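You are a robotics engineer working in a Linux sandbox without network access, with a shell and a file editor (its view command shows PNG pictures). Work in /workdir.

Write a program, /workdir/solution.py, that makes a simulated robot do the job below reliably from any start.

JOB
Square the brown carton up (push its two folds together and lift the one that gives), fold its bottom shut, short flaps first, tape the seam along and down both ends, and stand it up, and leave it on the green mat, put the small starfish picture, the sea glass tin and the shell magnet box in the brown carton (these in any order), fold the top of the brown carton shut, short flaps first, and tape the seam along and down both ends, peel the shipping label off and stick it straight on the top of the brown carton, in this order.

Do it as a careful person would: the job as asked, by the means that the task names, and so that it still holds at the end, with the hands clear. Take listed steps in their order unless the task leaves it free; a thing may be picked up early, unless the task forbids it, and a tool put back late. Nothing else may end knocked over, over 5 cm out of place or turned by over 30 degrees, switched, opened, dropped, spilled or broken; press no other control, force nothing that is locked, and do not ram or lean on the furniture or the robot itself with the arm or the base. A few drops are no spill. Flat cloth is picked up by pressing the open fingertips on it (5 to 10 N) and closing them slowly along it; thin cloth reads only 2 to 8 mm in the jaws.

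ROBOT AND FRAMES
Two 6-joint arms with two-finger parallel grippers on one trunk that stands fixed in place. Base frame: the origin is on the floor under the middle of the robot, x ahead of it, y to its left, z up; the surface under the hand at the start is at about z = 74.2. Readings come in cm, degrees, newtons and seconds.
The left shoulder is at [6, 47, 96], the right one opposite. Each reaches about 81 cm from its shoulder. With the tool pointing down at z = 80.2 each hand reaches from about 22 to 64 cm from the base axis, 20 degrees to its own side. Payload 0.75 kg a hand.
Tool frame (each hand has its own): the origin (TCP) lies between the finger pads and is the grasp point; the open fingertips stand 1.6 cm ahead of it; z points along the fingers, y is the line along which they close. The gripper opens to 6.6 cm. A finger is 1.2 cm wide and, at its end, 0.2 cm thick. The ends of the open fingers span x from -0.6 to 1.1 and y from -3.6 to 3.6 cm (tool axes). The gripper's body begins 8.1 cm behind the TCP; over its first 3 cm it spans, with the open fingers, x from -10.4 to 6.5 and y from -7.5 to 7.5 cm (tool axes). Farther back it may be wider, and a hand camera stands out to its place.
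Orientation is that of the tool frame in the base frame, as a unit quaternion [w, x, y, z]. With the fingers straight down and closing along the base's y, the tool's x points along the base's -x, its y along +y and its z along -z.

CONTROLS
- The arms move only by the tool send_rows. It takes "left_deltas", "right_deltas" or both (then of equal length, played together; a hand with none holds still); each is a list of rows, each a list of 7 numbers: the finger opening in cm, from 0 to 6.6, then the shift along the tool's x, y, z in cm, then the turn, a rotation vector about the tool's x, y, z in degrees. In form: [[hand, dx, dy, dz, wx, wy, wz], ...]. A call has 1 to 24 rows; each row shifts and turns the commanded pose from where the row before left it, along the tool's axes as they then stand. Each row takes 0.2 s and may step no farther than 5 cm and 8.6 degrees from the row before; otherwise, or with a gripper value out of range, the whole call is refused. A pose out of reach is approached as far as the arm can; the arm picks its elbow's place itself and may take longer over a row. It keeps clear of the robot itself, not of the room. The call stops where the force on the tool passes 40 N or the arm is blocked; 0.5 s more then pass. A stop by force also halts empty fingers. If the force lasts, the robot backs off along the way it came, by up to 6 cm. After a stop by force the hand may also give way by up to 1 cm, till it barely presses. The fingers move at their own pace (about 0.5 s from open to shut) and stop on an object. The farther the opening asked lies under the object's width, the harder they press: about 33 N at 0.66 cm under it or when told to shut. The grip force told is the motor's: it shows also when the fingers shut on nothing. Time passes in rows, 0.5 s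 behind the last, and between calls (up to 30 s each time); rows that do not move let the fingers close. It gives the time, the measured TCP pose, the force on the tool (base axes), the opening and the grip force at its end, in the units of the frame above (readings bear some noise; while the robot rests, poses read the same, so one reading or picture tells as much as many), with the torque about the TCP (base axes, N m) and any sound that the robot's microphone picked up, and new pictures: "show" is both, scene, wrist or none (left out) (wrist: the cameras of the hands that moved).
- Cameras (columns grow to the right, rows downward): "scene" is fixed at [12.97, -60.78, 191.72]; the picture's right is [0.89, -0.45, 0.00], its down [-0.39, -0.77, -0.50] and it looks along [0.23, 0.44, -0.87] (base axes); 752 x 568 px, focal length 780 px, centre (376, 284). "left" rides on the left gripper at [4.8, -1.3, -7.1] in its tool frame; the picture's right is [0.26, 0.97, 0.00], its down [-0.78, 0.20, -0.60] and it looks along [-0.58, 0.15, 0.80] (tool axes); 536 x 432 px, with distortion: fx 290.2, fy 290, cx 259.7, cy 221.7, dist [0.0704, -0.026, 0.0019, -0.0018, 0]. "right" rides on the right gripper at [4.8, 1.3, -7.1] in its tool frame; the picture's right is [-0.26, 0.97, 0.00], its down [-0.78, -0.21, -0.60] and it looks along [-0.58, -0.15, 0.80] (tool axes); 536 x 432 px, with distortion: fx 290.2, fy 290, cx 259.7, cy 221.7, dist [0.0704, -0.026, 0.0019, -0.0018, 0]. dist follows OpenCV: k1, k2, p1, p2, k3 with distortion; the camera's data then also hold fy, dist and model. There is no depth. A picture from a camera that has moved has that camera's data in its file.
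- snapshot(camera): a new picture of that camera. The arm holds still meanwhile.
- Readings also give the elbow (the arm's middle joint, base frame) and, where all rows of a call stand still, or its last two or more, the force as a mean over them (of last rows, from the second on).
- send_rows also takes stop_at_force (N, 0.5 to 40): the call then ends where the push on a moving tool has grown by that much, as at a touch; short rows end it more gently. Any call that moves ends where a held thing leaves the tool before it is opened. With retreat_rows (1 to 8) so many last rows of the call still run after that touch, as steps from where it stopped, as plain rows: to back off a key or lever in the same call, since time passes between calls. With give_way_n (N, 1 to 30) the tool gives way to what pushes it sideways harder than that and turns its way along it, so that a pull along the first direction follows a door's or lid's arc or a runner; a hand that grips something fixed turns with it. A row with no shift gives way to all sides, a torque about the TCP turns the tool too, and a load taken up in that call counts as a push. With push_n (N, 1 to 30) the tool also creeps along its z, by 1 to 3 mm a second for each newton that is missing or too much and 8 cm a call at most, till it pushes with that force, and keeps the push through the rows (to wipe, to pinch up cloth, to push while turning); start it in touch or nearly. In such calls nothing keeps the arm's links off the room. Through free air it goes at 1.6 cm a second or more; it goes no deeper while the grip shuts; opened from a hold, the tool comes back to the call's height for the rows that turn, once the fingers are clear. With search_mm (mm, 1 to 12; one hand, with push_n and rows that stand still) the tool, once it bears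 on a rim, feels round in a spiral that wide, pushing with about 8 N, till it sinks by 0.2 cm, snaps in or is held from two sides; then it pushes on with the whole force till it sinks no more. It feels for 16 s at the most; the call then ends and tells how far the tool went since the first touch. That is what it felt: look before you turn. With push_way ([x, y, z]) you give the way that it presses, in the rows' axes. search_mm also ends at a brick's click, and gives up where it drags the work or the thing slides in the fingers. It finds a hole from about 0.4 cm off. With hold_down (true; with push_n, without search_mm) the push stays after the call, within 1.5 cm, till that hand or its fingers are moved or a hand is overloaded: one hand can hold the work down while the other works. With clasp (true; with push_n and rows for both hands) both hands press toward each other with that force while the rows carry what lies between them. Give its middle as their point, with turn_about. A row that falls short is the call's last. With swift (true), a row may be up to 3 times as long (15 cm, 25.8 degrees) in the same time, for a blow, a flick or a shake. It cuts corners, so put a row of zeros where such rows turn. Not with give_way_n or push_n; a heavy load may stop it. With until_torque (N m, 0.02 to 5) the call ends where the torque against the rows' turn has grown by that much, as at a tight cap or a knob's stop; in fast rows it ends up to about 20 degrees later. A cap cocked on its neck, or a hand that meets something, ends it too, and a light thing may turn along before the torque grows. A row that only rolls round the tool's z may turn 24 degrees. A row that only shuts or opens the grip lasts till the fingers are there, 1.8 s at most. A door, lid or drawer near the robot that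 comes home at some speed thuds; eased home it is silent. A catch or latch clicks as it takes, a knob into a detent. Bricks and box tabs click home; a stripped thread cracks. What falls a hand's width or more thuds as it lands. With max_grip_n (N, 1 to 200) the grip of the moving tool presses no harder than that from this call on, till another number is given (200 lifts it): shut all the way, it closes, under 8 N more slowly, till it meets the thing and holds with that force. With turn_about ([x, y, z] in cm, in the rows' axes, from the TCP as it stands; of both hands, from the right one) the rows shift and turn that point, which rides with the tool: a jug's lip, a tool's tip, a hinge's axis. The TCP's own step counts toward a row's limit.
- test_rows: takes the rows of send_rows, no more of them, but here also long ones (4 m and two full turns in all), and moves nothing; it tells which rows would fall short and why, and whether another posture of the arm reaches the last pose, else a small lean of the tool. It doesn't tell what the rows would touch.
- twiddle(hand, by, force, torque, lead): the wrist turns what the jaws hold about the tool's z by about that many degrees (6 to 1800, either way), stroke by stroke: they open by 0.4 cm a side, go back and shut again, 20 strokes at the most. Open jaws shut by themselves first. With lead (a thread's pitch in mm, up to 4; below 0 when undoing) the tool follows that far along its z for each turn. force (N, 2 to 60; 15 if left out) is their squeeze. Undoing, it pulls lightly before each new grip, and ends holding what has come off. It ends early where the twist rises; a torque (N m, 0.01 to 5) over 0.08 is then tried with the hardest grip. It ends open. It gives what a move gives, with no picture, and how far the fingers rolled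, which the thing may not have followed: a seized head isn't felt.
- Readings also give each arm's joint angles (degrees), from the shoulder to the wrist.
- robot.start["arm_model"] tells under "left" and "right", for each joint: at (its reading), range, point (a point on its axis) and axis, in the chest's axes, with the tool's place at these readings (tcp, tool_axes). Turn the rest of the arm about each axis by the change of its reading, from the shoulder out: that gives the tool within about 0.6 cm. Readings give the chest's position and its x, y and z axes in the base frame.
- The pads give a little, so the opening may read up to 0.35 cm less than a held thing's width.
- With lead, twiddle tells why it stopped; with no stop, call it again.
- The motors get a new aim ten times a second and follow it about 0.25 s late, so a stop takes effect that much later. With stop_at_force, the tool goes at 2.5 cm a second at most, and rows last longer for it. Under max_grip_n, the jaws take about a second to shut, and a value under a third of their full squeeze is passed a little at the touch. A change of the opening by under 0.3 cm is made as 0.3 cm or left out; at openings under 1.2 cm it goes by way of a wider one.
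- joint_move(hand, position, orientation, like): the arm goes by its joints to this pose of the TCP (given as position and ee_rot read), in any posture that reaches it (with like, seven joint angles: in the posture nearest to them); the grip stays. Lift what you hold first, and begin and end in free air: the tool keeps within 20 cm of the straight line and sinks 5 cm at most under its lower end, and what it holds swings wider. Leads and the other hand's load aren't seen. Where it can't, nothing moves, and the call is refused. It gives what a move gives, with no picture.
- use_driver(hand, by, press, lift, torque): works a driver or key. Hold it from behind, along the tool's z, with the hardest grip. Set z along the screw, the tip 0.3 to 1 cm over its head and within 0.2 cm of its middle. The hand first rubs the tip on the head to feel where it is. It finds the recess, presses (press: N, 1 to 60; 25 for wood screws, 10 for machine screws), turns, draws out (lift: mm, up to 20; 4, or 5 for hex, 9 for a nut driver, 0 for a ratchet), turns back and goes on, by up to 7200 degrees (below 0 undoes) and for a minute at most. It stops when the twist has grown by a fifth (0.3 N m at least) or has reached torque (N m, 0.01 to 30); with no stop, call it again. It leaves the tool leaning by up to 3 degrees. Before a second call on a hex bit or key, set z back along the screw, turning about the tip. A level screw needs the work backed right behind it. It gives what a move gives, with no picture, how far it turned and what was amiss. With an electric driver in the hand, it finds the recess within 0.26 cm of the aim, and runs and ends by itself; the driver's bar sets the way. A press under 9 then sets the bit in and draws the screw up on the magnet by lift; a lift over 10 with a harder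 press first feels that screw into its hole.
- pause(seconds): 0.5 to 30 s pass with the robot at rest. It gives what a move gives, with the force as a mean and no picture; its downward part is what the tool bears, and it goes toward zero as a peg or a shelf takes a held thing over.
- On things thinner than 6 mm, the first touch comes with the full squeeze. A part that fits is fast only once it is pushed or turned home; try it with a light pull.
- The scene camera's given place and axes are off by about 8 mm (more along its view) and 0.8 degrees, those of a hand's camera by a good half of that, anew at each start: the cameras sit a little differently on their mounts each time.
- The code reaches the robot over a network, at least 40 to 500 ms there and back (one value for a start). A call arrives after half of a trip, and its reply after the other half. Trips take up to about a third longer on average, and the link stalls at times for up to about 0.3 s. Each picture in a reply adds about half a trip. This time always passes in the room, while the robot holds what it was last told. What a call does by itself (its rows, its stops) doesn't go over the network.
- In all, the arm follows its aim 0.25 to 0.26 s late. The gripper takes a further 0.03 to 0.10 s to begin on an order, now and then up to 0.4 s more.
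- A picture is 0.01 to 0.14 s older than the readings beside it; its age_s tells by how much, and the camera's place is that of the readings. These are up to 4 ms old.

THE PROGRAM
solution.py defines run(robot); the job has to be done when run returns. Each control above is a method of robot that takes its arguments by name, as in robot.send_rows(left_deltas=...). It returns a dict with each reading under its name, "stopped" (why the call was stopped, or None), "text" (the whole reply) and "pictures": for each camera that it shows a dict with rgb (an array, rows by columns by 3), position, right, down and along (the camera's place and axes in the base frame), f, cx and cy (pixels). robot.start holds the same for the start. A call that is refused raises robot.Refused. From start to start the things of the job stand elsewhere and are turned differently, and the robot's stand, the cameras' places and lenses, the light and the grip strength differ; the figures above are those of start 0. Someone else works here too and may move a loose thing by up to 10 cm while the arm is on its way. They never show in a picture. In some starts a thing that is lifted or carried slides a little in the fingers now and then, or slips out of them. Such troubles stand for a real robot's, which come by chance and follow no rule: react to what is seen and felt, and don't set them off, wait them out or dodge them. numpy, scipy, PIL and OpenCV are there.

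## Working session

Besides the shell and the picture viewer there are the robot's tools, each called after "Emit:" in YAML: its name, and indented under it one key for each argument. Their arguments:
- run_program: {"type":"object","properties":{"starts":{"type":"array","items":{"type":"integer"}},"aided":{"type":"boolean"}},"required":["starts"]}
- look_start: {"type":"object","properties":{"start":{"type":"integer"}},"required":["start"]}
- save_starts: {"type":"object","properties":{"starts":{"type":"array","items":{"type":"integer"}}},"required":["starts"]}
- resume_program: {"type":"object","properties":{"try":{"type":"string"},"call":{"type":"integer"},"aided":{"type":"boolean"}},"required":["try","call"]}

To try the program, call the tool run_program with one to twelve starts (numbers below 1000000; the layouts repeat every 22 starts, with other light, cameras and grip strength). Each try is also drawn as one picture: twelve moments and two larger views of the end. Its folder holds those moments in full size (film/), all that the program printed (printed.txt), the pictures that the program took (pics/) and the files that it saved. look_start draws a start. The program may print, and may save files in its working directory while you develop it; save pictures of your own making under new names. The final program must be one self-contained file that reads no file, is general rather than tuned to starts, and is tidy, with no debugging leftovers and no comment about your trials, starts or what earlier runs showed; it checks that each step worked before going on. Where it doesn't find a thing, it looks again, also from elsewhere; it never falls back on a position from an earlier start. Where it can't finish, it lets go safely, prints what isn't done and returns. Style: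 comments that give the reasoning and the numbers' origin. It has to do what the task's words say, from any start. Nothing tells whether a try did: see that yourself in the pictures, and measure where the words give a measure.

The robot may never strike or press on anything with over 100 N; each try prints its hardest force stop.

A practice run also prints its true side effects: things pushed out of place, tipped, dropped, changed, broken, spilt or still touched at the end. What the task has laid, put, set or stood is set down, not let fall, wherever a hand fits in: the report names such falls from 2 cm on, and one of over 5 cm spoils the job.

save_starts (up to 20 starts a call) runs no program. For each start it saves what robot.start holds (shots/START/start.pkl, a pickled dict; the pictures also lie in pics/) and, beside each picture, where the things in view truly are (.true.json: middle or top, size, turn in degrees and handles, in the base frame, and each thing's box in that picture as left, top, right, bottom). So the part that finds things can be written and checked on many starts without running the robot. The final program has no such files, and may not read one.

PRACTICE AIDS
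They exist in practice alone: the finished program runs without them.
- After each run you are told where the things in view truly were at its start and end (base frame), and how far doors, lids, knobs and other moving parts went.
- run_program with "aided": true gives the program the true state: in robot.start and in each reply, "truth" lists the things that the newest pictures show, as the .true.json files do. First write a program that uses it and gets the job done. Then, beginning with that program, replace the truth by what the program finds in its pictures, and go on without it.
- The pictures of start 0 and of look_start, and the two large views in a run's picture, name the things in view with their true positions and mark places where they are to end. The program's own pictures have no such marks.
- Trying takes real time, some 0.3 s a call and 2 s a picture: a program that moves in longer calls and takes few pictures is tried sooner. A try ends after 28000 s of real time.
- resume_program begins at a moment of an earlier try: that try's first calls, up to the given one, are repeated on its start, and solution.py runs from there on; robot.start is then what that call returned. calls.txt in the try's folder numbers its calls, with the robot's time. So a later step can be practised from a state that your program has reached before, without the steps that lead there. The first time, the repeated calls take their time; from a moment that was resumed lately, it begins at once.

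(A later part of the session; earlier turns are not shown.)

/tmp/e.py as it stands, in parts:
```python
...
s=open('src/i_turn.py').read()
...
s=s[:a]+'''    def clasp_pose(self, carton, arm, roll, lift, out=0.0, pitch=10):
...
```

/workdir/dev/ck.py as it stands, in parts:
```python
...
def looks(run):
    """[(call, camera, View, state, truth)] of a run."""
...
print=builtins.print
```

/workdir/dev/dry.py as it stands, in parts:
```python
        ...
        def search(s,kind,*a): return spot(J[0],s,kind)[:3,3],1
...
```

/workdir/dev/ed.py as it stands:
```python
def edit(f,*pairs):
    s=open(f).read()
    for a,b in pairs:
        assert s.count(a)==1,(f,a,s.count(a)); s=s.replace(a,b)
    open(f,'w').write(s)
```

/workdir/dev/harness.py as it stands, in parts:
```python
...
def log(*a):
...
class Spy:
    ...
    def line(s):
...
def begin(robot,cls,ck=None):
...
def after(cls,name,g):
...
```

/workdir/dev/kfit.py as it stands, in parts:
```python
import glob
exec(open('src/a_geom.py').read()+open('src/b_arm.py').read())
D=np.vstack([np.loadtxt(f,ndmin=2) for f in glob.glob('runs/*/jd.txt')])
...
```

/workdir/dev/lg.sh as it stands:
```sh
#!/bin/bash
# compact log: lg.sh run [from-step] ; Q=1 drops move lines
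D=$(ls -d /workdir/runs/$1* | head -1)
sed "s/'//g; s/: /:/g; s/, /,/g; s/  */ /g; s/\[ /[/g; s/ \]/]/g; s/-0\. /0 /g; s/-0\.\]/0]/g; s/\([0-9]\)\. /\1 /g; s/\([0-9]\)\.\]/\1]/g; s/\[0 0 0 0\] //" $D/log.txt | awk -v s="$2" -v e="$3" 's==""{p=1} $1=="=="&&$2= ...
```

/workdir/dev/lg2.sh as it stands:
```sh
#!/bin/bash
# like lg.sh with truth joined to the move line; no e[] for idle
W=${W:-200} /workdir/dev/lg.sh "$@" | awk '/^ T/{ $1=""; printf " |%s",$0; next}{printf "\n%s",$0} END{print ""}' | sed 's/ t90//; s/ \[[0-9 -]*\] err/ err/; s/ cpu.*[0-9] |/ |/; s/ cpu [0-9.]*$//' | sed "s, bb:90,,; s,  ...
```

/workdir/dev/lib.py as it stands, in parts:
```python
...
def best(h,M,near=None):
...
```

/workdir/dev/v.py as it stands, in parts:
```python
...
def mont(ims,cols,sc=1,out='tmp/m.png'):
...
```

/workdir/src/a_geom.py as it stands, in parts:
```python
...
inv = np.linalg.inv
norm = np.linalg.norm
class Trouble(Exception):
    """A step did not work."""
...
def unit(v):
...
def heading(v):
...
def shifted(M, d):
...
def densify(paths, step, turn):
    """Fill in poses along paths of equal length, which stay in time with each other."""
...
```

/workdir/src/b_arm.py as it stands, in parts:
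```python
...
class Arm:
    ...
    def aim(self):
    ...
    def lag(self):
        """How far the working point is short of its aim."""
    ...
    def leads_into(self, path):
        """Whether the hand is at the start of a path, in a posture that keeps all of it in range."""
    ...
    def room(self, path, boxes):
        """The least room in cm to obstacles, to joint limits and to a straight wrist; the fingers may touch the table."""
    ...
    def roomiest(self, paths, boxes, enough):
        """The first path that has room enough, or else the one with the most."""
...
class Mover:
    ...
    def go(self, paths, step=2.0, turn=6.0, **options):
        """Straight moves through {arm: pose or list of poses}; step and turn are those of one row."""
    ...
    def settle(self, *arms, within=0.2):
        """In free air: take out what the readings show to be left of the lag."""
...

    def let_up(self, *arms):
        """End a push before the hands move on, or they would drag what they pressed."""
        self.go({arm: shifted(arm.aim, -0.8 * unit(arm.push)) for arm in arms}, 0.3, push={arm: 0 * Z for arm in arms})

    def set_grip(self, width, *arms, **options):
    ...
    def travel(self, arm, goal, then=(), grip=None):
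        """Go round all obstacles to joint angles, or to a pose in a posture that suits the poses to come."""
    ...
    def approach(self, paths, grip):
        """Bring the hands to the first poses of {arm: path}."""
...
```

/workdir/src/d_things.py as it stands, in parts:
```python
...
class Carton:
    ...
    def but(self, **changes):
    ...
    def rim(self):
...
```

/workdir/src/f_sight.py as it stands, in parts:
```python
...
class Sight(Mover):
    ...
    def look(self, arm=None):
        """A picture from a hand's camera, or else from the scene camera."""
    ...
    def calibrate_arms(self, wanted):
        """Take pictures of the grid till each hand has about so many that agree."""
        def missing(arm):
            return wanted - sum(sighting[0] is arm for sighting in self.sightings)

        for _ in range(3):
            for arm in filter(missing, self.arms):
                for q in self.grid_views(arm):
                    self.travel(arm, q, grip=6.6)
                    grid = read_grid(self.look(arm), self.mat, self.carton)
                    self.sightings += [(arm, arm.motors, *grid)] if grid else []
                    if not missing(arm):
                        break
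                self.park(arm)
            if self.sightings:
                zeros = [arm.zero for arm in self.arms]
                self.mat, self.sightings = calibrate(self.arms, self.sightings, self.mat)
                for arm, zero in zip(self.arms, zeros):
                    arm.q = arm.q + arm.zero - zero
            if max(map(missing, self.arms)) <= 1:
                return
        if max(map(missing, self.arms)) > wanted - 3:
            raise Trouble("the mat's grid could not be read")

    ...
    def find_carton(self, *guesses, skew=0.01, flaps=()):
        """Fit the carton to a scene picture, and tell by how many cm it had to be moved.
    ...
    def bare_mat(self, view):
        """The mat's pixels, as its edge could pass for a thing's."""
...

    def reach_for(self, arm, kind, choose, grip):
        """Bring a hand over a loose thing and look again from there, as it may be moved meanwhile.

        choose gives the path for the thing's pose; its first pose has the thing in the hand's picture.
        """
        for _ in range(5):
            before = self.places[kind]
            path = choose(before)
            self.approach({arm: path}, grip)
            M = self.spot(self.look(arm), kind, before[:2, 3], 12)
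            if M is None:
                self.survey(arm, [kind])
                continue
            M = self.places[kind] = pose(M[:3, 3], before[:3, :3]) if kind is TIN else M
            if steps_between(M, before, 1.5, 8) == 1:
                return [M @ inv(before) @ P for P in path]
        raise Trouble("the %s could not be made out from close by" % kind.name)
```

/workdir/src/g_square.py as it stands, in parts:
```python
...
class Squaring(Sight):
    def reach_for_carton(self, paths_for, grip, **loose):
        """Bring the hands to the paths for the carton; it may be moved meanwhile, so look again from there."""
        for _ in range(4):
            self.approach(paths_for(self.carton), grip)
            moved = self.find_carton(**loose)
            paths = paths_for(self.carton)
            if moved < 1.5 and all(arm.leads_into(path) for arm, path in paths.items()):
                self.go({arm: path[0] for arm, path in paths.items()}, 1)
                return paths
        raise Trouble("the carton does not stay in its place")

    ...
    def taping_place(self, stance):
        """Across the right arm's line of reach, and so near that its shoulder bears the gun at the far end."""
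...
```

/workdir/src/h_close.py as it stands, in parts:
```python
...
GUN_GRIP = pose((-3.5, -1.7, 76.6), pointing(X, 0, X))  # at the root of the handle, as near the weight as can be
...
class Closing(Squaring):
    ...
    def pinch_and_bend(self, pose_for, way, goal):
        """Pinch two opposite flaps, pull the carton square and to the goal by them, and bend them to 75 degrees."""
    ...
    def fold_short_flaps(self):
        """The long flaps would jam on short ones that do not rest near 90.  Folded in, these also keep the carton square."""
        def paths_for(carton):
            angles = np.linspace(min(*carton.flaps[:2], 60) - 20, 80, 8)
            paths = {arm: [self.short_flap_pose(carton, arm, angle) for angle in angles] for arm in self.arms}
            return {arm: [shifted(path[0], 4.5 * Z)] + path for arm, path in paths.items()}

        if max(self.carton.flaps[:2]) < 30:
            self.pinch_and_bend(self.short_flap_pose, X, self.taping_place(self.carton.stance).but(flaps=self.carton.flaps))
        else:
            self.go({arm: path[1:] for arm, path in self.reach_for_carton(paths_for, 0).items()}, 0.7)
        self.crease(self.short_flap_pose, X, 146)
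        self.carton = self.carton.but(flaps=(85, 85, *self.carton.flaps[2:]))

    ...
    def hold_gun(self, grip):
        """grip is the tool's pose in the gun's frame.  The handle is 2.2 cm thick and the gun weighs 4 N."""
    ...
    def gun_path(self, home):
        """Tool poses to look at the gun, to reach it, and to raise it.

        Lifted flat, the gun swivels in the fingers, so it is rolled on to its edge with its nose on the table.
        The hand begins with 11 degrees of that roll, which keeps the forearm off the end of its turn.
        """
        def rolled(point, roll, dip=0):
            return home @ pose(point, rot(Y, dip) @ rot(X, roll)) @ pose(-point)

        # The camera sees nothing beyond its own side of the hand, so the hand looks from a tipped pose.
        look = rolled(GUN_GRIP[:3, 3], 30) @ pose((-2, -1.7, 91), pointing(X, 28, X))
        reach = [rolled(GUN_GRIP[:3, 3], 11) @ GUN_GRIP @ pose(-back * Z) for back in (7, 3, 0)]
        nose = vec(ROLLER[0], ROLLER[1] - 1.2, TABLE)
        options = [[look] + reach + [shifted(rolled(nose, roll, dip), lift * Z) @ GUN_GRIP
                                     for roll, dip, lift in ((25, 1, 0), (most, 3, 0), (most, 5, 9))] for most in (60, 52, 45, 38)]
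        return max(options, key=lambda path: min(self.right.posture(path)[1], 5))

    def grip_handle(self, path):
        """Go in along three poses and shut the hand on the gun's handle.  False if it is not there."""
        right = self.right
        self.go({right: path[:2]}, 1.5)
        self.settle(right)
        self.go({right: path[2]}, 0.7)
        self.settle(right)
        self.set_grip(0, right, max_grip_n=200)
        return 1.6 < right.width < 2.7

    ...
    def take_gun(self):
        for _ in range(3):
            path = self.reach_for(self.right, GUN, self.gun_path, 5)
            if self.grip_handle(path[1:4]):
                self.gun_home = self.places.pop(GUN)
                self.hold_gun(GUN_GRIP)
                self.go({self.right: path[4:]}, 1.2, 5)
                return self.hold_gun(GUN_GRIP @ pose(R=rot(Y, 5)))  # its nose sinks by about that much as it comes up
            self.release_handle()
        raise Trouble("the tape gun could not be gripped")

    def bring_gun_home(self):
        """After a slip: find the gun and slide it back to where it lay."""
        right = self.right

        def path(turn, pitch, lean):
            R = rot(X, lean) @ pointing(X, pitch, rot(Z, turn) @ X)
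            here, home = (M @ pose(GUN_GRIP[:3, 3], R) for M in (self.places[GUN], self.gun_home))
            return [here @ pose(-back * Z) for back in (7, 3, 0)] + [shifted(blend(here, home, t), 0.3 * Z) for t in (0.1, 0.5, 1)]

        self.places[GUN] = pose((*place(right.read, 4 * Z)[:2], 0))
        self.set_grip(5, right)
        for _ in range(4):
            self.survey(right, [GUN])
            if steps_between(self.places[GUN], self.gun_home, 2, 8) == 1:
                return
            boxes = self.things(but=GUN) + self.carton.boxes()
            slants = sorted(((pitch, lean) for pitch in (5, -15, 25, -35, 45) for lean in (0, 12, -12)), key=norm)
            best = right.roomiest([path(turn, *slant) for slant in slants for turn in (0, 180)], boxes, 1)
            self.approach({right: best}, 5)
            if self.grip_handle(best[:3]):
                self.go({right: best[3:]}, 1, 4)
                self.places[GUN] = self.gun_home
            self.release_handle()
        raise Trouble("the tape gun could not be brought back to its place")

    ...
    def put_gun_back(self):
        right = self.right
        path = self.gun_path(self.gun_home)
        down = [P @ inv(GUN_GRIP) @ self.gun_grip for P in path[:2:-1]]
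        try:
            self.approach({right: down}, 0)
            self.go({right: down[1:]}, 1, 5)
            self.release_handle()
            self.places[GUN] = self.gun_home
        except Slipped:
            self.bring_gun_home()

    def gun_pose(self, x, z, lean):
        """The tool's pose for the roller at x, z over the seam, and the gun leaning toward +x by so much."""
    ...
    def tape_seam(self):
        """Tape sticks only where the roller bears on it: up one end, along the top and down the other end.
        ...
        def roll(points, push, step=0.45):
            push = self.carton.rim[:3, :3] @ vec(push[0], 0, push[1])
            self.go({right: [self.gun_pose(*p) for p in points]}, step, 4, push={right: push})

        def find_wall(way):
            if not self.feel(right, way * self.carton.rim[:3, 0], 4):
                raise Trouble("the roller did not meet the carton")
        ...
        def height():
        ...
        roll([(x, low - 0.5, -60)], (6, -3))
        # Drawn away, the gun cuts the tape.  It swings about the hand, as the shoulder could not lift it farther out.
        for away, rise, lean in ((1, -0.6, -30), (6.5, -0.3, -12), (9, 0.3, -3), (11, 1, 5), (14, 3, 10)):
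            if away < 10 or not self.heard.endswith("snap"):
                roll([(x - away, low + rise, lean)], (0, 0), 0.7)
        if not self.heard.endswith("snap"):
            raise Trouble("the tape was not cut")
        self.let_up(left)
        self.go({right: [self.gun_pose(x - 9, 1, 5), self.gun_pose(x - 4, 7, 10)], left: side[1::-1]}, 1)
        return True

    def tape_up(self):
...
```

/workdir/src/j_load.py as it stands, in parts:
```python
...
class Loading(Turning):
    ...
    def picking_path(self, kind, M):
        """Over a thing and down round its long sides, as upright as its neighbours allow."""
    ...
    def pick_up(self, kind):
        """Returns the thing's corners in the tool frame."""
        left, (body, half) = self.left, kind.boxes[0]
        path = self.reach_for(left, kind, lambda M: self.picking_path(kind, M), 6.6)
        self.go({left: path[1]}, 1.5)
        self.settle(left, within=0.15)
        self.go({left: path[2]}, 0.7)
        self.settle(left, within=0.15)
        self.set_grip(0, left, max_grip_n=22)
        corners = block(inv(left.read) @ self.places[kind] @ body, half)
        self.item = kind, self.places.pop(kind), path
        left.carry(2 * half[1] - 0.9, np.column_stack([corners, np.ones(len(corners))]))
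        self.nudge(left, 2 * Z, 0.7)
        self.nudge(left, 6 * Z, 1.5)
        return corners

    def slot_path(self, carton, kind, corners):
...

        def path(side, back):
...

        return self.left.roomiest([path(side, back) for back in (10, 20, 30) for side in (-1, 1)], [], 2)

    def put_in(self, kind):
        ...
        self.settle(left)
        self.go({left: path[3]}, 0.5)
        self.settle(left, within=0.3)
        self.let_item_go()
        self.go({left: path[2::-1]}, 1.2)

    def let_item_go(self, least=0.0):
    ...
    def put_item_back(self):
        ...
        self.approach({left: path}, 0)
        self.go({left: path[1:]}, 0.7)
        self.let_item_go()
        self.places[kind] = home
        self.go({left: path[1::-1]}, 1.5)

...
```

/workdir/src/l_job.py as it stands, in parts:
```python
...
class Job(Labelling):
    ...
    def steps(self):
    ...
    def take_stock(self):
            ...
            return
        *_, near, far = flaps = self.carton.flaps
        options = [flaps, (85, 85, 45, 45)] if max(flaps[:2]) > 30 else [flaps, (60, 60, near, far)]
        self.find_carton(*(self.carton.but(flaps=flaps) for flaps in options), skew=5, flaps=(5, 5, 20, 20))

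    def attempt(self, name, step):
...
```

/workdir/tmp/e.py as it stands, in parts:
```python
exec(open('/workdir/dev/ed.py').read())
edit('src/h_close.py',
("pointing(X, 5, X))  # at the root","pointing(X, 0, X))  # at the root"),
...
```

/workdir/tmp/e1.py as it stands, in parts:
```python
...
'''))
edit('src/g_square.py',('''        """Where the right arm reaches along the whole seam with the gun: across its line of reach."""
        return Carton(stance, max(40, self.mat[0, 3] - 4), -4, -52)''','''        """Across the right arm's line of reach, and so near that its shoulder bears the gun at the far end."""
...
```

```bash
cd /workdir; python3 tmp/mv.py; W=200 dev/lg2.sh 075_start4 tape | cut -c1-150 | head -20;  W=200 dev/lg2.sh 075_start10 load | cut -c1-150 | tail -32
```

```text
/074_start10 443 small starfish picture [47.  25.7 75.6] [51.9 18.6 75.7]
/075_start10 483 shell magnet box [38.1 36.8 75.6] [35.9 28.8 75.6]
s/075_start4 104 blue tape gun [ 40.8 -37.2  76.9] [ 39.  -41.4  76.9]
/076_start13 529 small starfish picture [36.5 29.1 75.6] [43.6 30.  75.6]
/076_start22 486 shell magnet box [35.7 41.4 75.6] [42.2 41.  75.6]

== tape call 240 t 538
 spot tape gun 0.84 [38.7 -41.6] 27 err [-0.1 -0.2] 0
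 spot tape gun 0.78 [38.7 -41.5] 27 err [-0.1 -0.1] 0
256 r[36.3 -45 77.9] e[-0.3 -0.1 -0.1] F[1 -1 1] g5 | bt:-4 ft:6 C[34.3,-12.2,86.6] y-47
258 r[36.7 -44.2 75] e[0.1 0 0] F[1 -1 1] g5
259 r[36.7 -44.2 75] e[0.2 0 -0.1] F[0 -2 9] g2.2
260 r[55.2 -42.3 84.8] e[-0.1 -0.1 -0.6] F[1 0 -6] g2.2 | bt:-4 ft:6 C[34.3,-12.2,86.6] y-47 G[0.1 0.2 -0.1] tw1,-3
 in hand [-0.4 0 0] [0 6.6 0] agree 0.89 | bt:-4 ft:6 C[34.3,-12.2,86.6] y-47 G[-0.2 -0.2 0.3] tw1,1
270 r[52.2 -19.4 95.9] e[0.3 -0.2 0.5] F[-5 0 -4] g2.2 | bt:-4 ft:6 C[34.3,-12.2,86.6] y-47 G[-0.2 -0.0 0.3] tw1,2
 carton [40.2 -6.9] turn -47.1 skew 90 err [0.3 0.2] turn -0.2 skew 1 agree 0.98 misfit 3073 | bt:-4 ft:6 C[34.3,-12.2,86.6] y-47 G[-0.2 -0.0 0.3] tw1
273 r[51 -18 87.6] e[0.7 -0.2 0.4] F[1 0 -3] g2.2 | bt:-4 ft:6 C[34.2,-12.2,86.6] y-47 G[-0.2 -0.1 0.3] tw1,1
275 r[49.5 -17.2 86.8] e[-0.3 0 -0.4] F[4 0 -5] g2.2 | bt:-4 ft:6 C[34.2,-12.2,86.6] y-47 G[-0.3 -0.1 0.4] tw1,2
276 r[49.2 -17 86.7] e[-0.3 -0.1 -0.5] F[4 1 -5] g2.2 | bt:-4 ft:6 C[34.2,-12.2,86.6] y-47 G[-0.3 -0.0 0.3] tw1,1
277 r[49.1 -16.8 86.8] e[-0.2 -0.1 -0.4] F[4 0 -6] g2.2 | bt:-4 ft:6 C[34.2,-12.2,86.6] y-47 G[-0.2 -0.0 0.3] tw1,2
278 r[48.8 -16.5 86.8] e[-0.2 -0.1 -0.4] F[4 0 -6] g2.2 | bt:-4 ft:6 C[34.2,-12.2,86.6] y-47 G[-0.2 -0.1 0.3] tw1,2
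279 r[48.5 -16.2 86.7] e[-0.3 0 -0.5] F[4 0 -6] g2.2 | bt:-4 ft:6 C[34.2,-12.2,86.6] y-47 G[-0.3 -0.1 0.3] tw1,2
280 r[48.5 -16.1 86.7] e[-0.1 -0.2 -0.5] F[4 0 -6] g2.2
281 r[48.5 -16 86.6] e[0.1 -0.4 -0.6] F[5 -3 -7] g2.2 | bt:-4 ft:6 C[34.2,-12.2,86.6] y-47 G[-0.3 -0.1 0.2] tw1,1
282 !! heard:rip
 spot shell magnet box 0.78 [38.4 36.9] 126 err [0.3 0.1] 0
474 l[38.1 37.5 79.1] e[-0.1 0.2 0] F[-2 1 1] g6.6 | bt:-64 ft:-66 C[49.7,2.5,79.2] y-85
476 l[38.5 36.8 75] e[0 -0.1 -0.1] F[-2 1 1] g6.6
477 l[38.6 36.7 75] e[0.2 -0.2 -0.1] F[-1 0 -1] g0
478 l[38.5 36.8 76.8] e[0.1 -0.1 -0.3] F[2 0 -2] g0
479 l[38.5 36.8 76.9] e[0.1 -0.1 -0.2] F[1 0 -2] g5.5
480 l[38.1 37.3 81.8] e[0 0 -0.3] F[-1 0 -2] g5.5
 spot shell magnet box 0.72 [35.9 28.7] 112 err [0 -0.1] -1
 spot shell magnet box 0.80 [36.1 28.8] 112 err [0.2 0] -1
488 l[35.8 29.3 79.3] e[-0.1 0.1 0.2] F[-2 1 2] g6.6 | bt:-64 ft:-66 C[49.7,2.5,79.2] y-85
490 l[36 28.7 75.1] e[-0.1 -0.1 0] F[-1 1 2] g6.6
491 l[36.2 28.5 75.1] e[0.1 -0.2 0] F[-3 1 1] g4.8
492 l[36 28.7 76.8] e[-0.1 -0.1 -0.3] F[0 0 -3] g4.8
493 l[35.8 28.8 82.6] e[-0.3 0 -0.5] F[0 0 -2] g4.8
 carton [42.1 1.6] turn -86.7 skew 90 err [-0.0 -0.1] turn -1.4 skew 1 agree 0.93 misfit 970
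499 l[41.9 7.7 78.9] e[0.1 0.1 -0.5] F[5 -6 -3] g4.8
501 l[42 8.2 77.2] e[0 -0.2 0.1] F[3 -3 -1] g4.8
502 l[42.1 8.4 77.1] e[0.1 -0.1 0] F[1 -1 -1] g5.8
503 l[42.1 1.6 96.1] e[-0.1 0 0.2] F[4 -4 1] g5.8
 spot sea glass tin 0.92 [64.9 41] -7 err [0.1 -0.1] -81
508 l[64.7 41.3 79.5] e[-0.2 -0.1 0] F[-3 1 1] g6.5 | ft:-66 C[49.7,2.5,79.2] y-85
512 l[65.3 41.1 76] e[0.4 0.1 0.5] F[3 0 0] g6.5
516 l[65 40.9 76.2] e[0.1 -0.1 0.7] F[2 0 0] g5.2
517 l[64.8 40.9 77.7] e[-0.1 -0.1 0.2] F[1 0 -3] g5.2
518 l[64.7 41 83.6] e[-0.2 -0.1 0.1] F[-1 0 -2] g5.2
 carton [42.1 1.6] turn -86.8 skew 90 err [0.0 -0.2] turn -1.4 skew 1 agree 0.92 misfit 1216 | bt:-64 ft:-66 C[49.7,2.5,79.2] y-85
 File "solution.py",line 1710,in put_in
 self.go({left:path[:3]},1.2)
 File "solution.py",line 434,in go
 raise Trouble("the path is out of the %s arms range" % arm.name)
<run_path>.Trouble:the path is out of the left arms range
```

```bash
cd /workdir; python3 - <<'E'
exec(open('dev/ed.py').read())
edit('src/b_arm.py',('''    def let_up(self, *arms):''','''    def creep(self, arm, goal):
        """Go to a pose in short steps, each worth about 10 N if it meets something.  False if it does."""
        way = unit(goal[:3, 3] - arm.aim[:3, 3])
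        for M in densify([[arm.aim, goal]], 0.6, 3)[0]:
            self.go({arm: M})
            if arm.lag() @ way > 0.7:
                arm.q = arm.q_read
                return False
        return True

    def let_up(self, *arms):'''))
edit('src/g_square.py',('''            if moved < 1.5 and all(arm.leads_into(path) for arm, path in paths.items()):
                self.go({arm: path[0] for arm, path in paths.items()}, 1)
                return paths
''','''            if moved < 1.5:
                self.approach({arm: path for arm, path in paths.items() if not arm.leads_into(path)}, grip)
                self.go({arm: path[0] for arm, path in paths.items()}, 1)
                return paths
'''))
edit('src/h_close.py',('''        for _ in range(3):
            roll([(x - 0.2, top + 0.2 + max(0, right.lag()[2]), 50)], (-3, 3))
            if height() > top - 0.2:
                break
        roll([(x - 1.4, top + 0.3, 35)], (-3, -1))
        roll([(x - 2.5, top, 20)], (-3, -7))
        roll([(0, top, 15)], (-3, -7))
''','''        for rise in (0.6, 1.2, 1.8):  # a roller that is at all low catches on the flaps' ends
            roll([(x - 0.2, top + rise + max(0, right.lag()[2]), 50)], (-3, 3))
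            roll([(x - 2, top + rise, 30)], (-3, 1))
            if right.lag() @ self.carton.rim[:3, 0] > -0.5:
                break
        roll([(x - 2.5, top, 20)], (-3, -7))
        roll([(x - 5, top, 20)], (-3, -7))
        roll([(0, top, 15)], (-3, -7))
'''),
('''            self.go({right: [self.gun_pose(*p) for p in points]}, step, 4, push={right: push})
''','''            self.go({right: [self.gun_pose(*p) for p in points]}, step, 4, push={right: push})
            if right.width > 2.6:  # the handle twists the fingers apart
                raise Trouble("the roller has caught")
'''),
('''left: side[1::-1]}, 1)
''','''left: side[1::-1]}, 1)
        self.travel(right, self.gun_pose(*way[0]))
'''),
('''            self.pinch_and_bend(self.short_flap_pose, X, self.taping_place(self.carton.stance).but(flaps=self.carton.flaps))
''','''            goal = self.taping_place(self.carton.stance).but(flaps=(40, 40, *self.carton.flaps[2:]))
            self.pinch_and_bend(self.short_flap_pose, X, goal)
'''))
edit('src/l_job.py',('''        *_, near, far = flaps = self.carton.flaps
        options = [flaps, (85, 85, 45, 45)] if max(flaps[:2]) > 30 else [flaps, (60, 60, near, far)]
        self.find_carton(*(self.carton.but(flaps=flaps) for flaps in options), skew=5, flaps=(5, 5, 20, 20))
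''','''        sprung = [self.carton.but(flaps=(85, 85, 45, 45))] if min(self.carton.flaps[:2]) > 80 else []
        self.find_carton(self.carton, *sprung, skew=5, flaps=(0.1, 0.1, 20, 20))
'''))
edit('src/j_load.py',('''        path = self.reach_for(left, kind, lambda M: self.picking_path(kind, M), 6.6)
        self.go({left: path[1]}, 1.5)
        self.settle(left, within=0.15)
        self.go({left: path[2]}, 0.7)
        self.settle(left, within=0.15)
''','''        for trust in (False, False, True, True):
            path = self.reach_for(left, kind, lambda M: self.picking_path(kind, M), 6.6)
            self.go({left: path[1]}, 1.5)
            self.settle(left, within=0.15)
            if (trust or self.is_still_there(left, kind)) and self.creep(left, path[2]):
                break
            self.go({left: path[1::-1]}, 1.5)
        else:
            raise Trouble("the fingers do not get round the %s" % kind.name)
        self.settle(left, within=0.15)
'''),
('''        return self.left.roomiest([path(side, back) for back in (10, 20, 30) for side in (-1, 1)], [], 2)
''','''        paths = [path(side, back) for back in (10, 20, 30) for side in (-1, 1)]
        return max(paths, key=lambda path: min(self.left.room(path[:-1], []), 2))
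'''),
('''        self.go({left: path[3]}, 0.5)
        self.settle(left, within=0.3)
''','''        self.creep(left, path[3])
'''))
edit('src/f_sight.py',('''    def reach_for(self, arm, kind''','''    def is_still_there(self, arm, kind):
        """A last look from just over a thing, where too little of it shows to do more than check."""
        view, M = self.look(arm), self.places[kind]
        turns = [heading(M[:, 0]) + turn for turn in (-20, 0, 20)]
        (x, y, _), _ = view.search(kind, M[:2, 3], 10, turns, 0.2, self.bare_mat(view))
        return norm((x, y) - M[:2, 3]) < 1.2

    def reach_for(self, arm, kind'''))
E
sed -n '/def slot_path/,/def let_item_go/p' src/j_load.py | tail -22; cat tmp/i3.py | head -30
```

```text
        def path(side, back):
            R = rot(Z, carton.turn) @ rot(Y, -lean) @ pointing(-side * Y, PITCH, side * Y)
            spots = corners @ R.T
            at = place(carton.frame, (along, 0, 0)) - spots.mean(0)
            down = pose((at[0], at[1], floor - spots[:, 2].min()), R)
            above = tip_at(place(carton.rim, (0, 0, FLAP + 4.5)), rot(carton.frame[:3, 1], lean - back) @ R)
            return [above] + [down @ pose(-up * Z) for up in (7, 2.5, 0)]

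        paths = [path(side, back) for back in (10, 20, 30) for side in (-1, 1)]
        return max(paths, key=lambda path: min(self.left.room(path[:-1], []), 2))

    def put_in(self, kind):
        left = self.left
        corners = self.pick_up(kind)
        path = self.reach_for_carton(lambda carton: {left: self.slot_path(carton, kind, corners)}, 0)[left]
        self.go({left: path[1:3]}, 1.2)
        self.settle(left)
        self.creep(left, path[3])
        self.let_item_go()
        self.go({left: path[2::-1]}, 1.2)

    def let_item_go(self, least=0.0):
exec(open('/workdir/dev/ck.py').read())
import re
def gunlooks(run):
    L=open(f'runs/{run}/log.txt').read().split('\n'); f=open(f'runs/{run}/looks.pkl','rb'); raw=[]
    while True:
        try: raw.append(pickle.load(f))
        except EOFError: break
    for l,r in zip(looks(run),raw):
        if l[1]=='left' and 1.5<r[5][1][1]<2.8 and r[5][1][0][2,3]>88 and r[5][1][0][1,3]>-35 and r[5][0][1]>6: yield l,r[5][1][0]
if __name__=='__main__':
  ims=[]
  for run,ks in (('076_start13',(0,1)),('076_start2',(0,)),('076_start22',(0,1)),('076_start17',(0,))):
    G=list(gunlooks(run))
    for k in ks:
        l,read=G[k]; v=l[2](); held=read@inv(GUN_GRIP@pose(R=rot(Y,5)))
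        ims.append(overlay(v,[(place(held,GUN_STRIP),2)]+GUN.at(held))[230:,100:400]); 
  mont(ims,3,1.7)
```

```bash
cd /workdir; python3 - <<'E'
exec(open('dev/ed.py').read())
edit('src/j_load.py',('''        self.go({left: path[1:]}, 0.7)
        self.let_item_go()
''','''        self.go({left: path[1]}, 1.5)
        self.creep(left, path[2])
        self.let_item_go()
'''))
edit('src/h_close.py',('''        self.go({right: path[:2]}, 1.5)
        self.settle(right)
        self.go({right: path[2]}, 0.7)
        self.settle(right)
''','''        self.go({right: path[0]}, 1.5)
        self.settle(right)
        if not self.creep(right, path[1]):
            return False
        self.settle(right)
'''),
('''            if self.grip_handle(path[1:4]):''','''            if self.grip_handle(path[1:3]):'''),
('''self.go({self.right: path[4:]}, 1.2, 5)''','''self.go({self.right: path[3:]}, 1.2, 5)'''),
('''for back in (7, 3, 0)]
        nose''','''for back in (6, 0)]
        nose'''),
('''for P in path[:2:-1]]''','''for P in path[:1:-1]]'''),
('''for back in (7, 3, 0)] + [shifted(blend''','''for back in (6, 0)] + [shifted(blend'''),
('''self.grip_handle(best[:3]):
                self.go({right: best[3:]}''','''self.grip_handle(best[:2]):
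                self.go({right: best[2:]}'''),
('Go in along three poses and shut','Go in from one pose to the other and shut'))
E
cat dev/set.sh dev/mk.sh; grep '^==' runs/076_start28/log.txt runs/076_start25/log.txt | cut -c6-; cat dev/guns.json
```

```text
#!/bin/bash
# set.sh CK UNTIL INSPECT
cd /workdir; sed -i "s/^CK=.*/CK=$1; UNTIL=${2:-None}; INSPECT=${3:-False}/" dev/y1.py; dev/mk.sh dev/y1.py
#!/bin/bash
cd /workdir; cat src/[a-y]_*.py dev/harness.py "$@" > solution.py; python3 -m py_compile solution.py
076_start28/log.txt:== start call 0 t 0
076_start28/log.txt:== survey call 65 t 145
076_start28/log.txt:== square call 90 t 203
076_start28/log.txt:== stand call 133 t 294
076_start28/log.txt:== calib call 154 t 343
076_start28/log.txt:== fold call 194 t 446
076_start28/log.txt:== tape call 239 t 554
076_start28/log.txt:== turn call 332 t 765
076_start28/log.txt:== spread call 394 t 879
076_start28/log.txt:== load call 422 t 958
076_start28/log.txt:== fold2 call 529 t 1145
076_start28/log.txt:== tape2 call 574 t 1261
076_start28/log.txt:== peel call 673 t 1471
076_start28/log.txt:== lay call 714 t 1550
076_start28/log.txt:== smooth call 739 t 1596
076_start28/log.txt:== end call 779 t 1660
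076_start25/log.txt:== start call 0 t 0
076_start25/log.txt:== survey call 71 t 168
076_start25/log.txt:== square call 89 t 213
076_start25/log.txt:== stand call 132 t 309
076_start25/log.txt:== calib call 154 t 366
076_start25/log.txt:== fold call 200 t 488
076_start25/log.txt:== tape call 245 t 608
076_start25/log.txt:== turn call 336 t 822
076_start25/log.txt:== spread call 410 t 959
076_start25/log.txt:== load call 439 t 1040
076_start25/log.txt:== fold2 call 632 t 1418
076_start25/log.txt:== tape2 call 677 t 1535
076_start25/log.txt:== tape2 call 787 t 1770
076_start25/log.txt:== tape2 call 933 t 2058
076_start25/log.txt:== peel call 1017 t 2257
076_start25/log.txt:== lay call 1052 t 2331
076_start25/log.txt:== smooth call 1077 t 2381
076_start25/log.txt:== end call 1114 t 2446
{"0": [49.5, -39.8, 25], "1": [48.4, -38.4, 0], "2": [50.1, -37.2, -10], "3": [45, -37, -10], "4": [45, -37, -10], "5": [45, -37, -10], "6": [45, -37, -10], "7": [48.7, -40.6, -10], "8": [48.8, -42.6, 20], "9": [42.4, -38.3, 5], "10": [62, -43, 0], "11": [49, -41, -8], "12": [49, -41, -8], "13": [41, -37, 20], "14": [43.8, -36.1, -10], "15": [49, -41, -8], "16": [49, -41, -8], "17": [53.7, -39.8, 15], "18": [45, -37, -10], "19": [44.9, -36.7, -10]}
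```

```bash
cd /workdir; cat > dev/y3.py <<'E'
def _still(j,r,t,arm,kind): log('   still there',kind.name,r)
after(Sight,'is_still_there',_still)
def shot(j,name):
    v=j.look(j.right); j.robot.snapshot(camera='scene'); j.robot.rd=j.right.read; j.robot.last=None; log('shot',name,j.robot.n); j.robot.line()
def run(robot):
    j=begin(robot,Job,CK)
    def gun():
        f=Closing.grip_handle
        def gh(s,p):
            r=f(s,p); s.hold_gun(GUN_GRIP); shot(s,'gripped'); return r
        Closing.grip_handle=gh
        j.take_gun(); shot(j,'lifted'); Closing.grip_handle=f
    def tape():
        Closing.find_gun_in_hand=lambda s:(shot(s,'over'),0)[1]
        j.tape_seam(); shot(j,'after')
    def swivel():
        path=j.gun_path(j.gun_home); j.approach({j.right:[path[-1]@inv(GUN_GRIP)@j.gun_grip]},0); shot(j,'back')
        for n in (20,14,10,7,5):
            j.set_grip(0,j.right,max_grip_n=n); shot(j,'grip %d'%n)
    steps(j,[('load',j.load),('fold2',j.fold_shut),('gun',gun),('tape',tape),('swivel',swivel)],None)
CK=('076_start28',422)
E
dev/mk.sh dev/y3.py
```

```text
(no output)
```

Emit:
resume_program:
  try: "076_start28"
  call: 422
  aided: true

```text
start 28: the program ran to its end; ended at 1449 s after 291 calls; force stops 0; side effects: order gun is still touched; picture: runs/077_start28/film.png
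truly, at the start (base frame, cm): brown carton middle [38.2, -3.2, 74.4], turned -108.0 degrees; green mat top [42.8, -1.5, 74.2], turned -90.0 degrees; small starfish picture middle [34.2, 30.6, 75.6], turned -16.0 degrees; brown carton inside top [34.2, -1.9, 82.0], turned -108.0 degrees; sea glass tin middle [32.0, 41.7, 75.8], turned 108.0 degrees; shell magnet box middle [52.8, 41.6, 75.6], turned -60.0 degrees; shipping label middle [60.0, 28.3, 81.5], turned -117.0 degrees; brown carton left bottom flap middle [31.5, 2.7, 75.0], turned to 0.0 degrees (shut 90.0, open 0.0); brown carton front bottom flap middle [30.0, -0.5, 74.4], turned to 0.0 degrees (shut 90.0, open 0.0); brown carton left wall middle [39.3, 0.1, 75.0], turned to 2.0 degrees (shut 90.0, open 0.0); brown carton back bottom flap middle [25.2, -14.7, 75.3], turned to 0.0 degrees (shut 90.0, open 0.0); brown carton back wall middle [33.4, -17.4, 75.3], turned to 178.0 degrees (shut 90.0, open 0.0); brown carton left top flap middle [47.1, -2.5, 75.0], turned to 0.0 degrees (shut 90.0, open 0.0); brown carton front top flap middle [46.4, -5.9, 74.4], turned to 0.0 degrees (shut 90.0, open 0.0); brown carton back top flap middle [41.6, -20.2, 75.3], turned to 0.0 degrees (shut 90.0, open 0.0); label feeder middle [62.4, 27.1, 77.7], turned -117.0 degrees
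truly, at the end (base frame, cm): brown carton middle [44.4, -1.8, 79.2], turned -42.0 degrees; green mat top [42.8, -1.5, 74.2], turned -90.0 degrees; small starfish picture middle [44.9, -12.4, 76.5], turned -131.0 degrees; brown carton inside top [39.2, -7.5, 75.0], turned -42.0 degrees; sea glass tin middle [39.9, -7.6, 76.4], turned -20.0 degrees; shell magnet box middle [34.3, -3.2, 76.5], turned -132.0 degrees; shipping label middle [60.0, 28.3, 81.5], turned -117.0 degrees; blue tape gun middle [53.3, -40.6, 89.7], turned 42.0 degrees; brown carton front top flap middle [41.8, -4.6, 84.0], turned to 90.3 degrees (shut 90.0, open 0.0); brown carton left top flap middle [33.9, -2.6, 83.6], turned to 90.0 degrees (shut 90.0, open 0.0); brown carton left wall middle [31.0, -0.1, 79.2], turned to 89.1 degrees (shut 90.0, open 0.0); brown carton back top flap middle [36.8, -10.5, 84.0], turned to 90.1 degrees (shut 90.0, open 0.0); brown carton right top flap middle [44.7, -12.5, 83.6], turned to 90.0 degrees (shut 90.0, open 0.0); brown carton front bottom flap middle [41.8, -4.6, 74.4], turned to 90.0 degrees (shut 90.0, open 0.0); brown carton left bottom flap middle [33.9, -2.6, 74.7], turned to 89.7 degrees (shut 90.0, open 0.0); brown carton back wall middle [34.2, -13.3, 79.2], turned to 90.9 degrees (shut 90.0, open 0.0)
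truly, parts that move: brown carton left bottom flap turns from 90 (shut) to 0 (open) degrees: 0 at the start, -0.5 to 144.2 on the way, 89.7 at the end; brown carton front bottom flap turns from 90 (shut) to 0 (open) degrees: 0 at the start, -3.2 to 90.3 on the way, 90 at the end; brown carton left wall turns from 90 (shut) to 0 (open) degrees: 2 at the start, 2 to 127.7 on the way, 89.1 at the end; brown carton back bottom flap turns from 90 (shut) to 0 (open) degrees: 0 at the start, -6.9 to 90.3 on the way, 90 at the end; brown carton back wall turns from 90 (shut) to 0 (open) degrees: 178 at the start, 52.3 to 178 on the way, 90.9 at the end; brown carton left top flap turns from 90 (shut) to 0 (open) degrees: 0 at the start, -1.4 to 135.5 on the way, 90 at the end; brown carton front top flap turns from 90 (shut) to 0 (open) degrees: 0 at the start, -105 to 90.3 on the way, 90.3 at the end; brown carton back top flap turns from 90 (shut) to 0 (open) degrees: 0 at the start, -110.2 to 90.3 on the way, 90.1 at the end
```

```bash
cd /workdir; W=200 dev/lg2.sh 077_start28 load | grep -v '^[0-9]* l\[' | sed 's/| .*G\[/G[/' | cut -c1-130 | grep -v '^[0-9]* !! heard:rip' | awk '/== gun/{g=1} g||!/^[0-9]/' | head -130
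```

```text
== load call 422 t 958
 spot starfish picture 0.82 [34 30.4] -17 err [-0.1 0] -1
 still there starfish picture True
 carton [37.7 2.1] turn -85.6 skew 90 err [0.1 -0.2] turn 0.5 skew 3 (stale) agree 0.97 misfit 791 | bt:-66 ft:-62 lw:87
 covered 43
 spot shell magnet box 0.74 [52.5 41.3] -62 err [-0.2 -0.1] -2
 still there shell magnet box True
 carton [37.7 2.1] turn -85.7 skew 90 err [0.1 -0.2] turn 0.4 skew 3 (stale) agree 0.96 misfit 1012 | bt:-66 ft:-62 lw:87
 covered 90
 spot sea glass tin 0.94 [32 41.5] 7 err [0.1 0] -101
 still there sea glass tin True
 carton [37.7 2.1] turn -85.7 skew 90 err [0.1 -0.3] turn 0.4 skew 3 (stale) agree 0.96 misfit 935
 covered 112
== fold2 call 551 t 1154
 carton [37.7 2.0] turn -85.7 skew 90 err [0.1 -0.4] turn 0.5 skew 3 agree 0.91 misfit 1543 | bt:-66 ft:-62 lw:87 C[45.1,3.2,79.2]
 carton [40.0 -7.2] turn -44.2 skew 90 err [0.2 -0.3] turn 0.9 skew 3 agree 0.95 misfit 1690 | bt:-65 ft:-62 lt:82 rt:84 C[44.9,-1
 carton [39.4 -8.3] turn -41.9 skew 90 err [0.2 -0.5] turn 0.3 skew 1 agree 0.99 misfit 714
== gun call 596 t 1268
 spot tape gun 0.86 [52.1 -37.7] 3 err [-0.2 0.1] -0
605 r[49.2 -40.4 81.2] e[0.2 0 0.3] F[-4 0 0] g5 | bt:90 ft:90 lt:90 C[44.2,-2.0,79.2] y-42
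607 r[49.1 -40.4 80.3] e[0.1 0 0] F[0 0 0] g5
608 r[49 -40.1 79.7] e[0.1 0.1 -0.1] F[-1 0 2] g5
609 r[48.9 -39.9 79] e[0 0.1 -0.1] F[0 0 2] g5
610 r[48.8 -40 78.4] e[-0.1 0 -0.2] F[-1 0 2] g5
611 r[48.9 -39.9 77.8] e[0 0 -0.1] F[-1 0 1] g5
612 r[48.9 -39.7 77.3] e[0 0 -0.1] F[-1 0 1] g5
613 r[49 -39.6 76.8] e[0.1 0 0] F[1 0 1] g5
614 r[48.9 -39.4 76.1] e[0 0.1 -0.1] F[1 0 2] g5
615 r[48.9 -39.3 75.5] e[0 0.2 -0.1] F[0 -1 1] g5
616 r[48.8 -39.1 74.9] e[-0.1 0.2 -0.2] F[-1 -1 1] g5
620 r[49.1 -39.3 75.4] e[0.2 0 0.3] F[3 0 1] g2.3
shot gripped 623 G[0.0 0.2 -0.4] tw0,-1
624 r[66.8 -45.4 85.4] e[0 -0.2 0] F[0 0 -7] g2.2 G[0.0 0.1 -0.7] tw1,-6
shot lifted 627 G[0.0 0.0 -0.4] tw-0,-1
== tape call 627 t 1308
shot over 633 G[0.4 -0.1 -0.6] tw-0,-5
634 r[51.9 -19.6 88] e[-0.2 0.1 0] F[-4 0 -2] g2.2 G[0.3 -0.1 -0.6] tw-0,-5
 carton [39.3 -8.2] turn -42.4 skew 90 err [0.1 -0.4] turn -0.3 skew 1 agree 0.99 misfit 520 G[0.3 -0.0 -0.7] tw-0,-5
637 r[50.1 -18.3 79.6] e[-0.1 -0.1 -0.2] F[1 0 -4] g2.2 G[0.3 -0.0 -0.6] tw0,-4
640 r[49.7 -17.8 79.4] e[0 -0.1 -0.4] F[4 0 -6] g2.2 G[0.2 -0.0 -0.6] tw1,-5
641 r[49.4 -17.6 79.1] e[0 -0.2 -0.7] F[3 0 -6] g2.2 G[0.2 -0.1 -0.6] tw0,-4
642 r[49.2 -17.3 79.2] e[0.1 -0.1 -0.6] F[4 -1 -6] g2.2 G[0.3 -0.1 -0.5] tw0,-4
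643 r[48.9 -17 79.2] e[0 -0.1 -0.6] F[4 0 -7] g2.2 G[0.3 -0.1 -0.6] tw-0,-5
644 r[48.7 -16.8 79.3] e[0.1 -0.1 -0.5] F[3 1 -7] g2.2 G[0.3 -0.1 -0.6] tw0,-4
645 r[48.5 -16.7 79.3] e[0.1 -0.2 -0.5] F[4 0 -7] g2.2 G[0.3 0.0 -0.6] tw0,-5
646 r[48.5 -16.6 79.3] e[0.4 -0.4 -0.5] F[5 -2 -7] g2.2 G[0.4 -0.0 -0.5] tw0,-4
647 r[48.3 -16.6 79.3] e[-0.2 0 -0.5] F[4 -4 -5] g2.2 G[0.4 0.0 -0.6] tw1,-4
648 r[48.3 -16.3 80.4] e[-0.2 0.3 -0.4] F[4 -4 -8] g2.2 G[0.3 0.1 -0.6] tw3,-5
649 r[48.5 -16.3 83.9] e[0 0.3 0.3] F[2 -3 -4] g2.2 G[0.4 0.1 -0.6] tw3,-5
650 r[48.6 -16.3 84.7] e[0 0.4 0.2] F[5 -2 -7] g2.2 G[0.3 0.1 -0.6] tw2,-5
651 r[48 -15.9 86.2] e[-0.4 0.6 0.3] F[4 0 -6] g2.2 G[0.3 0.1 -0.6] tw2,-4
652 r[46.6 -15 86] e[-0.4 0.3 0] F[4 -1 -6] g2.2 G[0.3 0.1 -0.6] tw2,-5
653 !! heard:snap,rip
653 r[46.7 -14.8 85.7] e[0 0.2 0.4] F[6 0 1] g2.2 G[0.3 -0.0 -0.6] tw1,-4
654 r[46.4 -14.4 85.8] e[1.5 -1.1 0.5] F[9 -5 4] g2.2 G[0.2 0.0 -0.5] tw2,-4
655 r[38.7 -7.7 85.5] e[-0.6 0.5 0.2] F[4 1 0] g2.2 G[0.3 -0.1 -0.4] tw0,-1
656 r[38.7 -7.8 85.4] e[-0.6 0.4 0.1] F[1 1 -1] g2.2 G[0.2 -0.1 -0.4] tw-0,-2
 carton [39.4 -8.4] turn -41.7 skew 90 err [0.2 -0.6] turn 0.4 skew 1 agree 0.98 misfit 1788
666 r[34 -3.6 85.5] e[-0.5 0.4 0.4] F[1 -1 2] g2.2 G[0.2 -0.1 -0.3] tw-0,-1
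667 r[30.1 -0.6 85] e[-1.3 0.6 -0.4] F[-1 -2 0] g2.2 G[0.1 -0.1 -0.4] tw0,-1
668 r[30.1 -0.6 85] e[-1.2 0.5 -0.4] F[0 -3 -2] g2.2 G[0.2 -0.2 -0.3] tw0,-1
669 r[29.4 0 84.1] e[-0.9 0.3 -0.8] F[0 -3 -4] g2.2 G[0.1 -0.2 -0.4] tw-0,-1
670 r[28.8 1.1 83.2] e[-0.4 0.3 -0.2] F[0 -3 -2] g2.2 G[0.1 -0.1 -0.4] tw-0,-1
671 r[29.4 0.5 82.9] e[-0.4 0.3 -0.5] F[-1 4 -7] g2.2 G[0.1 -0.1 -0.5] tw0,-1
672 r[29.6 0.4 82.7] e[-0.4 0.3 -0.6] F[-2 4 -7] g2.2 G[0.1 -0.1 -0.4] tw0,-1
673 r[29.5 0.4 82.8] e[-0.8 0.6 -0.6] F[-1 5 -7] g2.2 G[0.1 -0.1 -0.4] tw-0,-1
674 r[29.5 0.3 82.8] e[-1 0.8 -0.6] F[-2 6 -6] g2.2 G[0.2 -0.1 -0.4] tw-0,-1
675 r[29.6 0.1 82.8] e[-0.4 0.1 -0.4] F[-3 3 -3] g2.2 G[0.2 -0.1 -0.4] tw-1,-1
676 r[29.8 0.1 79] e[-0.2 0 -0.3] F[-3 -1 -2] g2.2 G[0.1 -0.2 -0.5] tw-1,-1
677 r[28.9 1 78.6] e[-0.3 0.3 -0.6] F[0 3 -7] g2.2 G[0.1 -0.2 -0.4] tw-2,-0
678 r[24.7 4.6 79.1] e[-0.4 0.2 -0.4] F[0 3 -7] g2.2 G[0.2 -0.2 -0.4] tw-2,-1
679 !! heard:snap
679 r[22.8 6.2 79.7] e[-0.5 0.1 -0.4] F[1 3 -7] g2.2 G[0.2 -0.1 -0.5] tw-1,-1
shot after 685 G[0.2 -0.0 -0.5] tw-0,-2
== swivel call 685 t 1418
shot back 693 G[0.1 0.0 -0.4] tw-0,-1
694 r[67 -45.2 85.6] e[0.2 0 0.1] F[0 0 -6] g2.2 G[0.1 -0.1 -0.4] tw-1,-1
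shot grip 20 697 G[0.1 -0.0 -0.3] tw-1,-1
698 r[67 -45.2 85.7] e[0.2 0 0.2] F[1 -1 -5] g2.2 G[0.3 0.0 -1.2] tw1,-15
shot grip 14 701 G[0.2 -0.1 -1.5] tw-0,-20
702 r[67.1 -45.3 85.8] e[0.3 0 0.3] F[0 1 -6] g2.3 G[0.1 -0.3 -3.2] tw-3,-44
shot grip 10 705 G[0.1 -0.2 -3.1] tw-3,-45
706 r[67.1 -45.3 86] e[0.3 0 0.5] F[1 0 -6] g2.3 G[0.1 -0.3 -3.2] tw-3,-44
shot grip 7 709 G[0.1 -0.2 -3.1] tw-3,-44
710 r[67.2 -45.3 86] e[0.4 -0.1 0.6] F[0 0 -5] g2.3 G[0.1 -0.2 -3.2] tw-3,-44
shot grip 5 713 G[0.1 -0.2 -3.2] tw-3,-44
== end call 713 t 1448
```

```bash
cd /workdir; grep -n "heard" runs/077_start28/log.txt | tail -14; python3 - <<'E'
exec(open('/workdir/dev/ck.py').read())
fs=sorted(glob.glob('runs/077_start28/pics/*_scene.png')); print(fs[-9:])
ims=[cv2.imread(f)[:,:,::-1] for f in fs[-1:]]
L=looks('077_start28'); 
fr=sorted(glob.glob('runs/077_start28/pics/*_right.png')); print(len(fr))
ims=[cv2.resize(i[150:450,220:600],(536,432),interpolation=cv2.INTER_CUBIC) for i in ims]+[cv2.imread(f)[:,:,::-1] for f in fr[-10:-2]]
mont(ims,3,1)
E
```

```text
176:647 !! heard: rip
189:653 !! heard: snap, rip
194:655 !! heard: rip, rip, rip
210:666 !! heard: rip, rip
213:667 !! heard: rip, rip
230:675 !! heard: rip
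233:676 !! heard: rip, snap, rip
240:679 !! heard: snap
['runs/077_start28/pics/691_scene.png', 'runs/077_start28/pics/720_scene.png', 'runs/077_start28/pics/740_scene.png', 'runs/077_start28/pics/748_scene.png', 'runs/077_start28/pics/752_scene.png', 'runs/077_start28/pics/756_scene.png', 'runs/077_start28/pics/760_scene.png', 'runs/077_start28/pics/764_scene.png', 'runs/077_start28/pics/768_scene.png']
11
```

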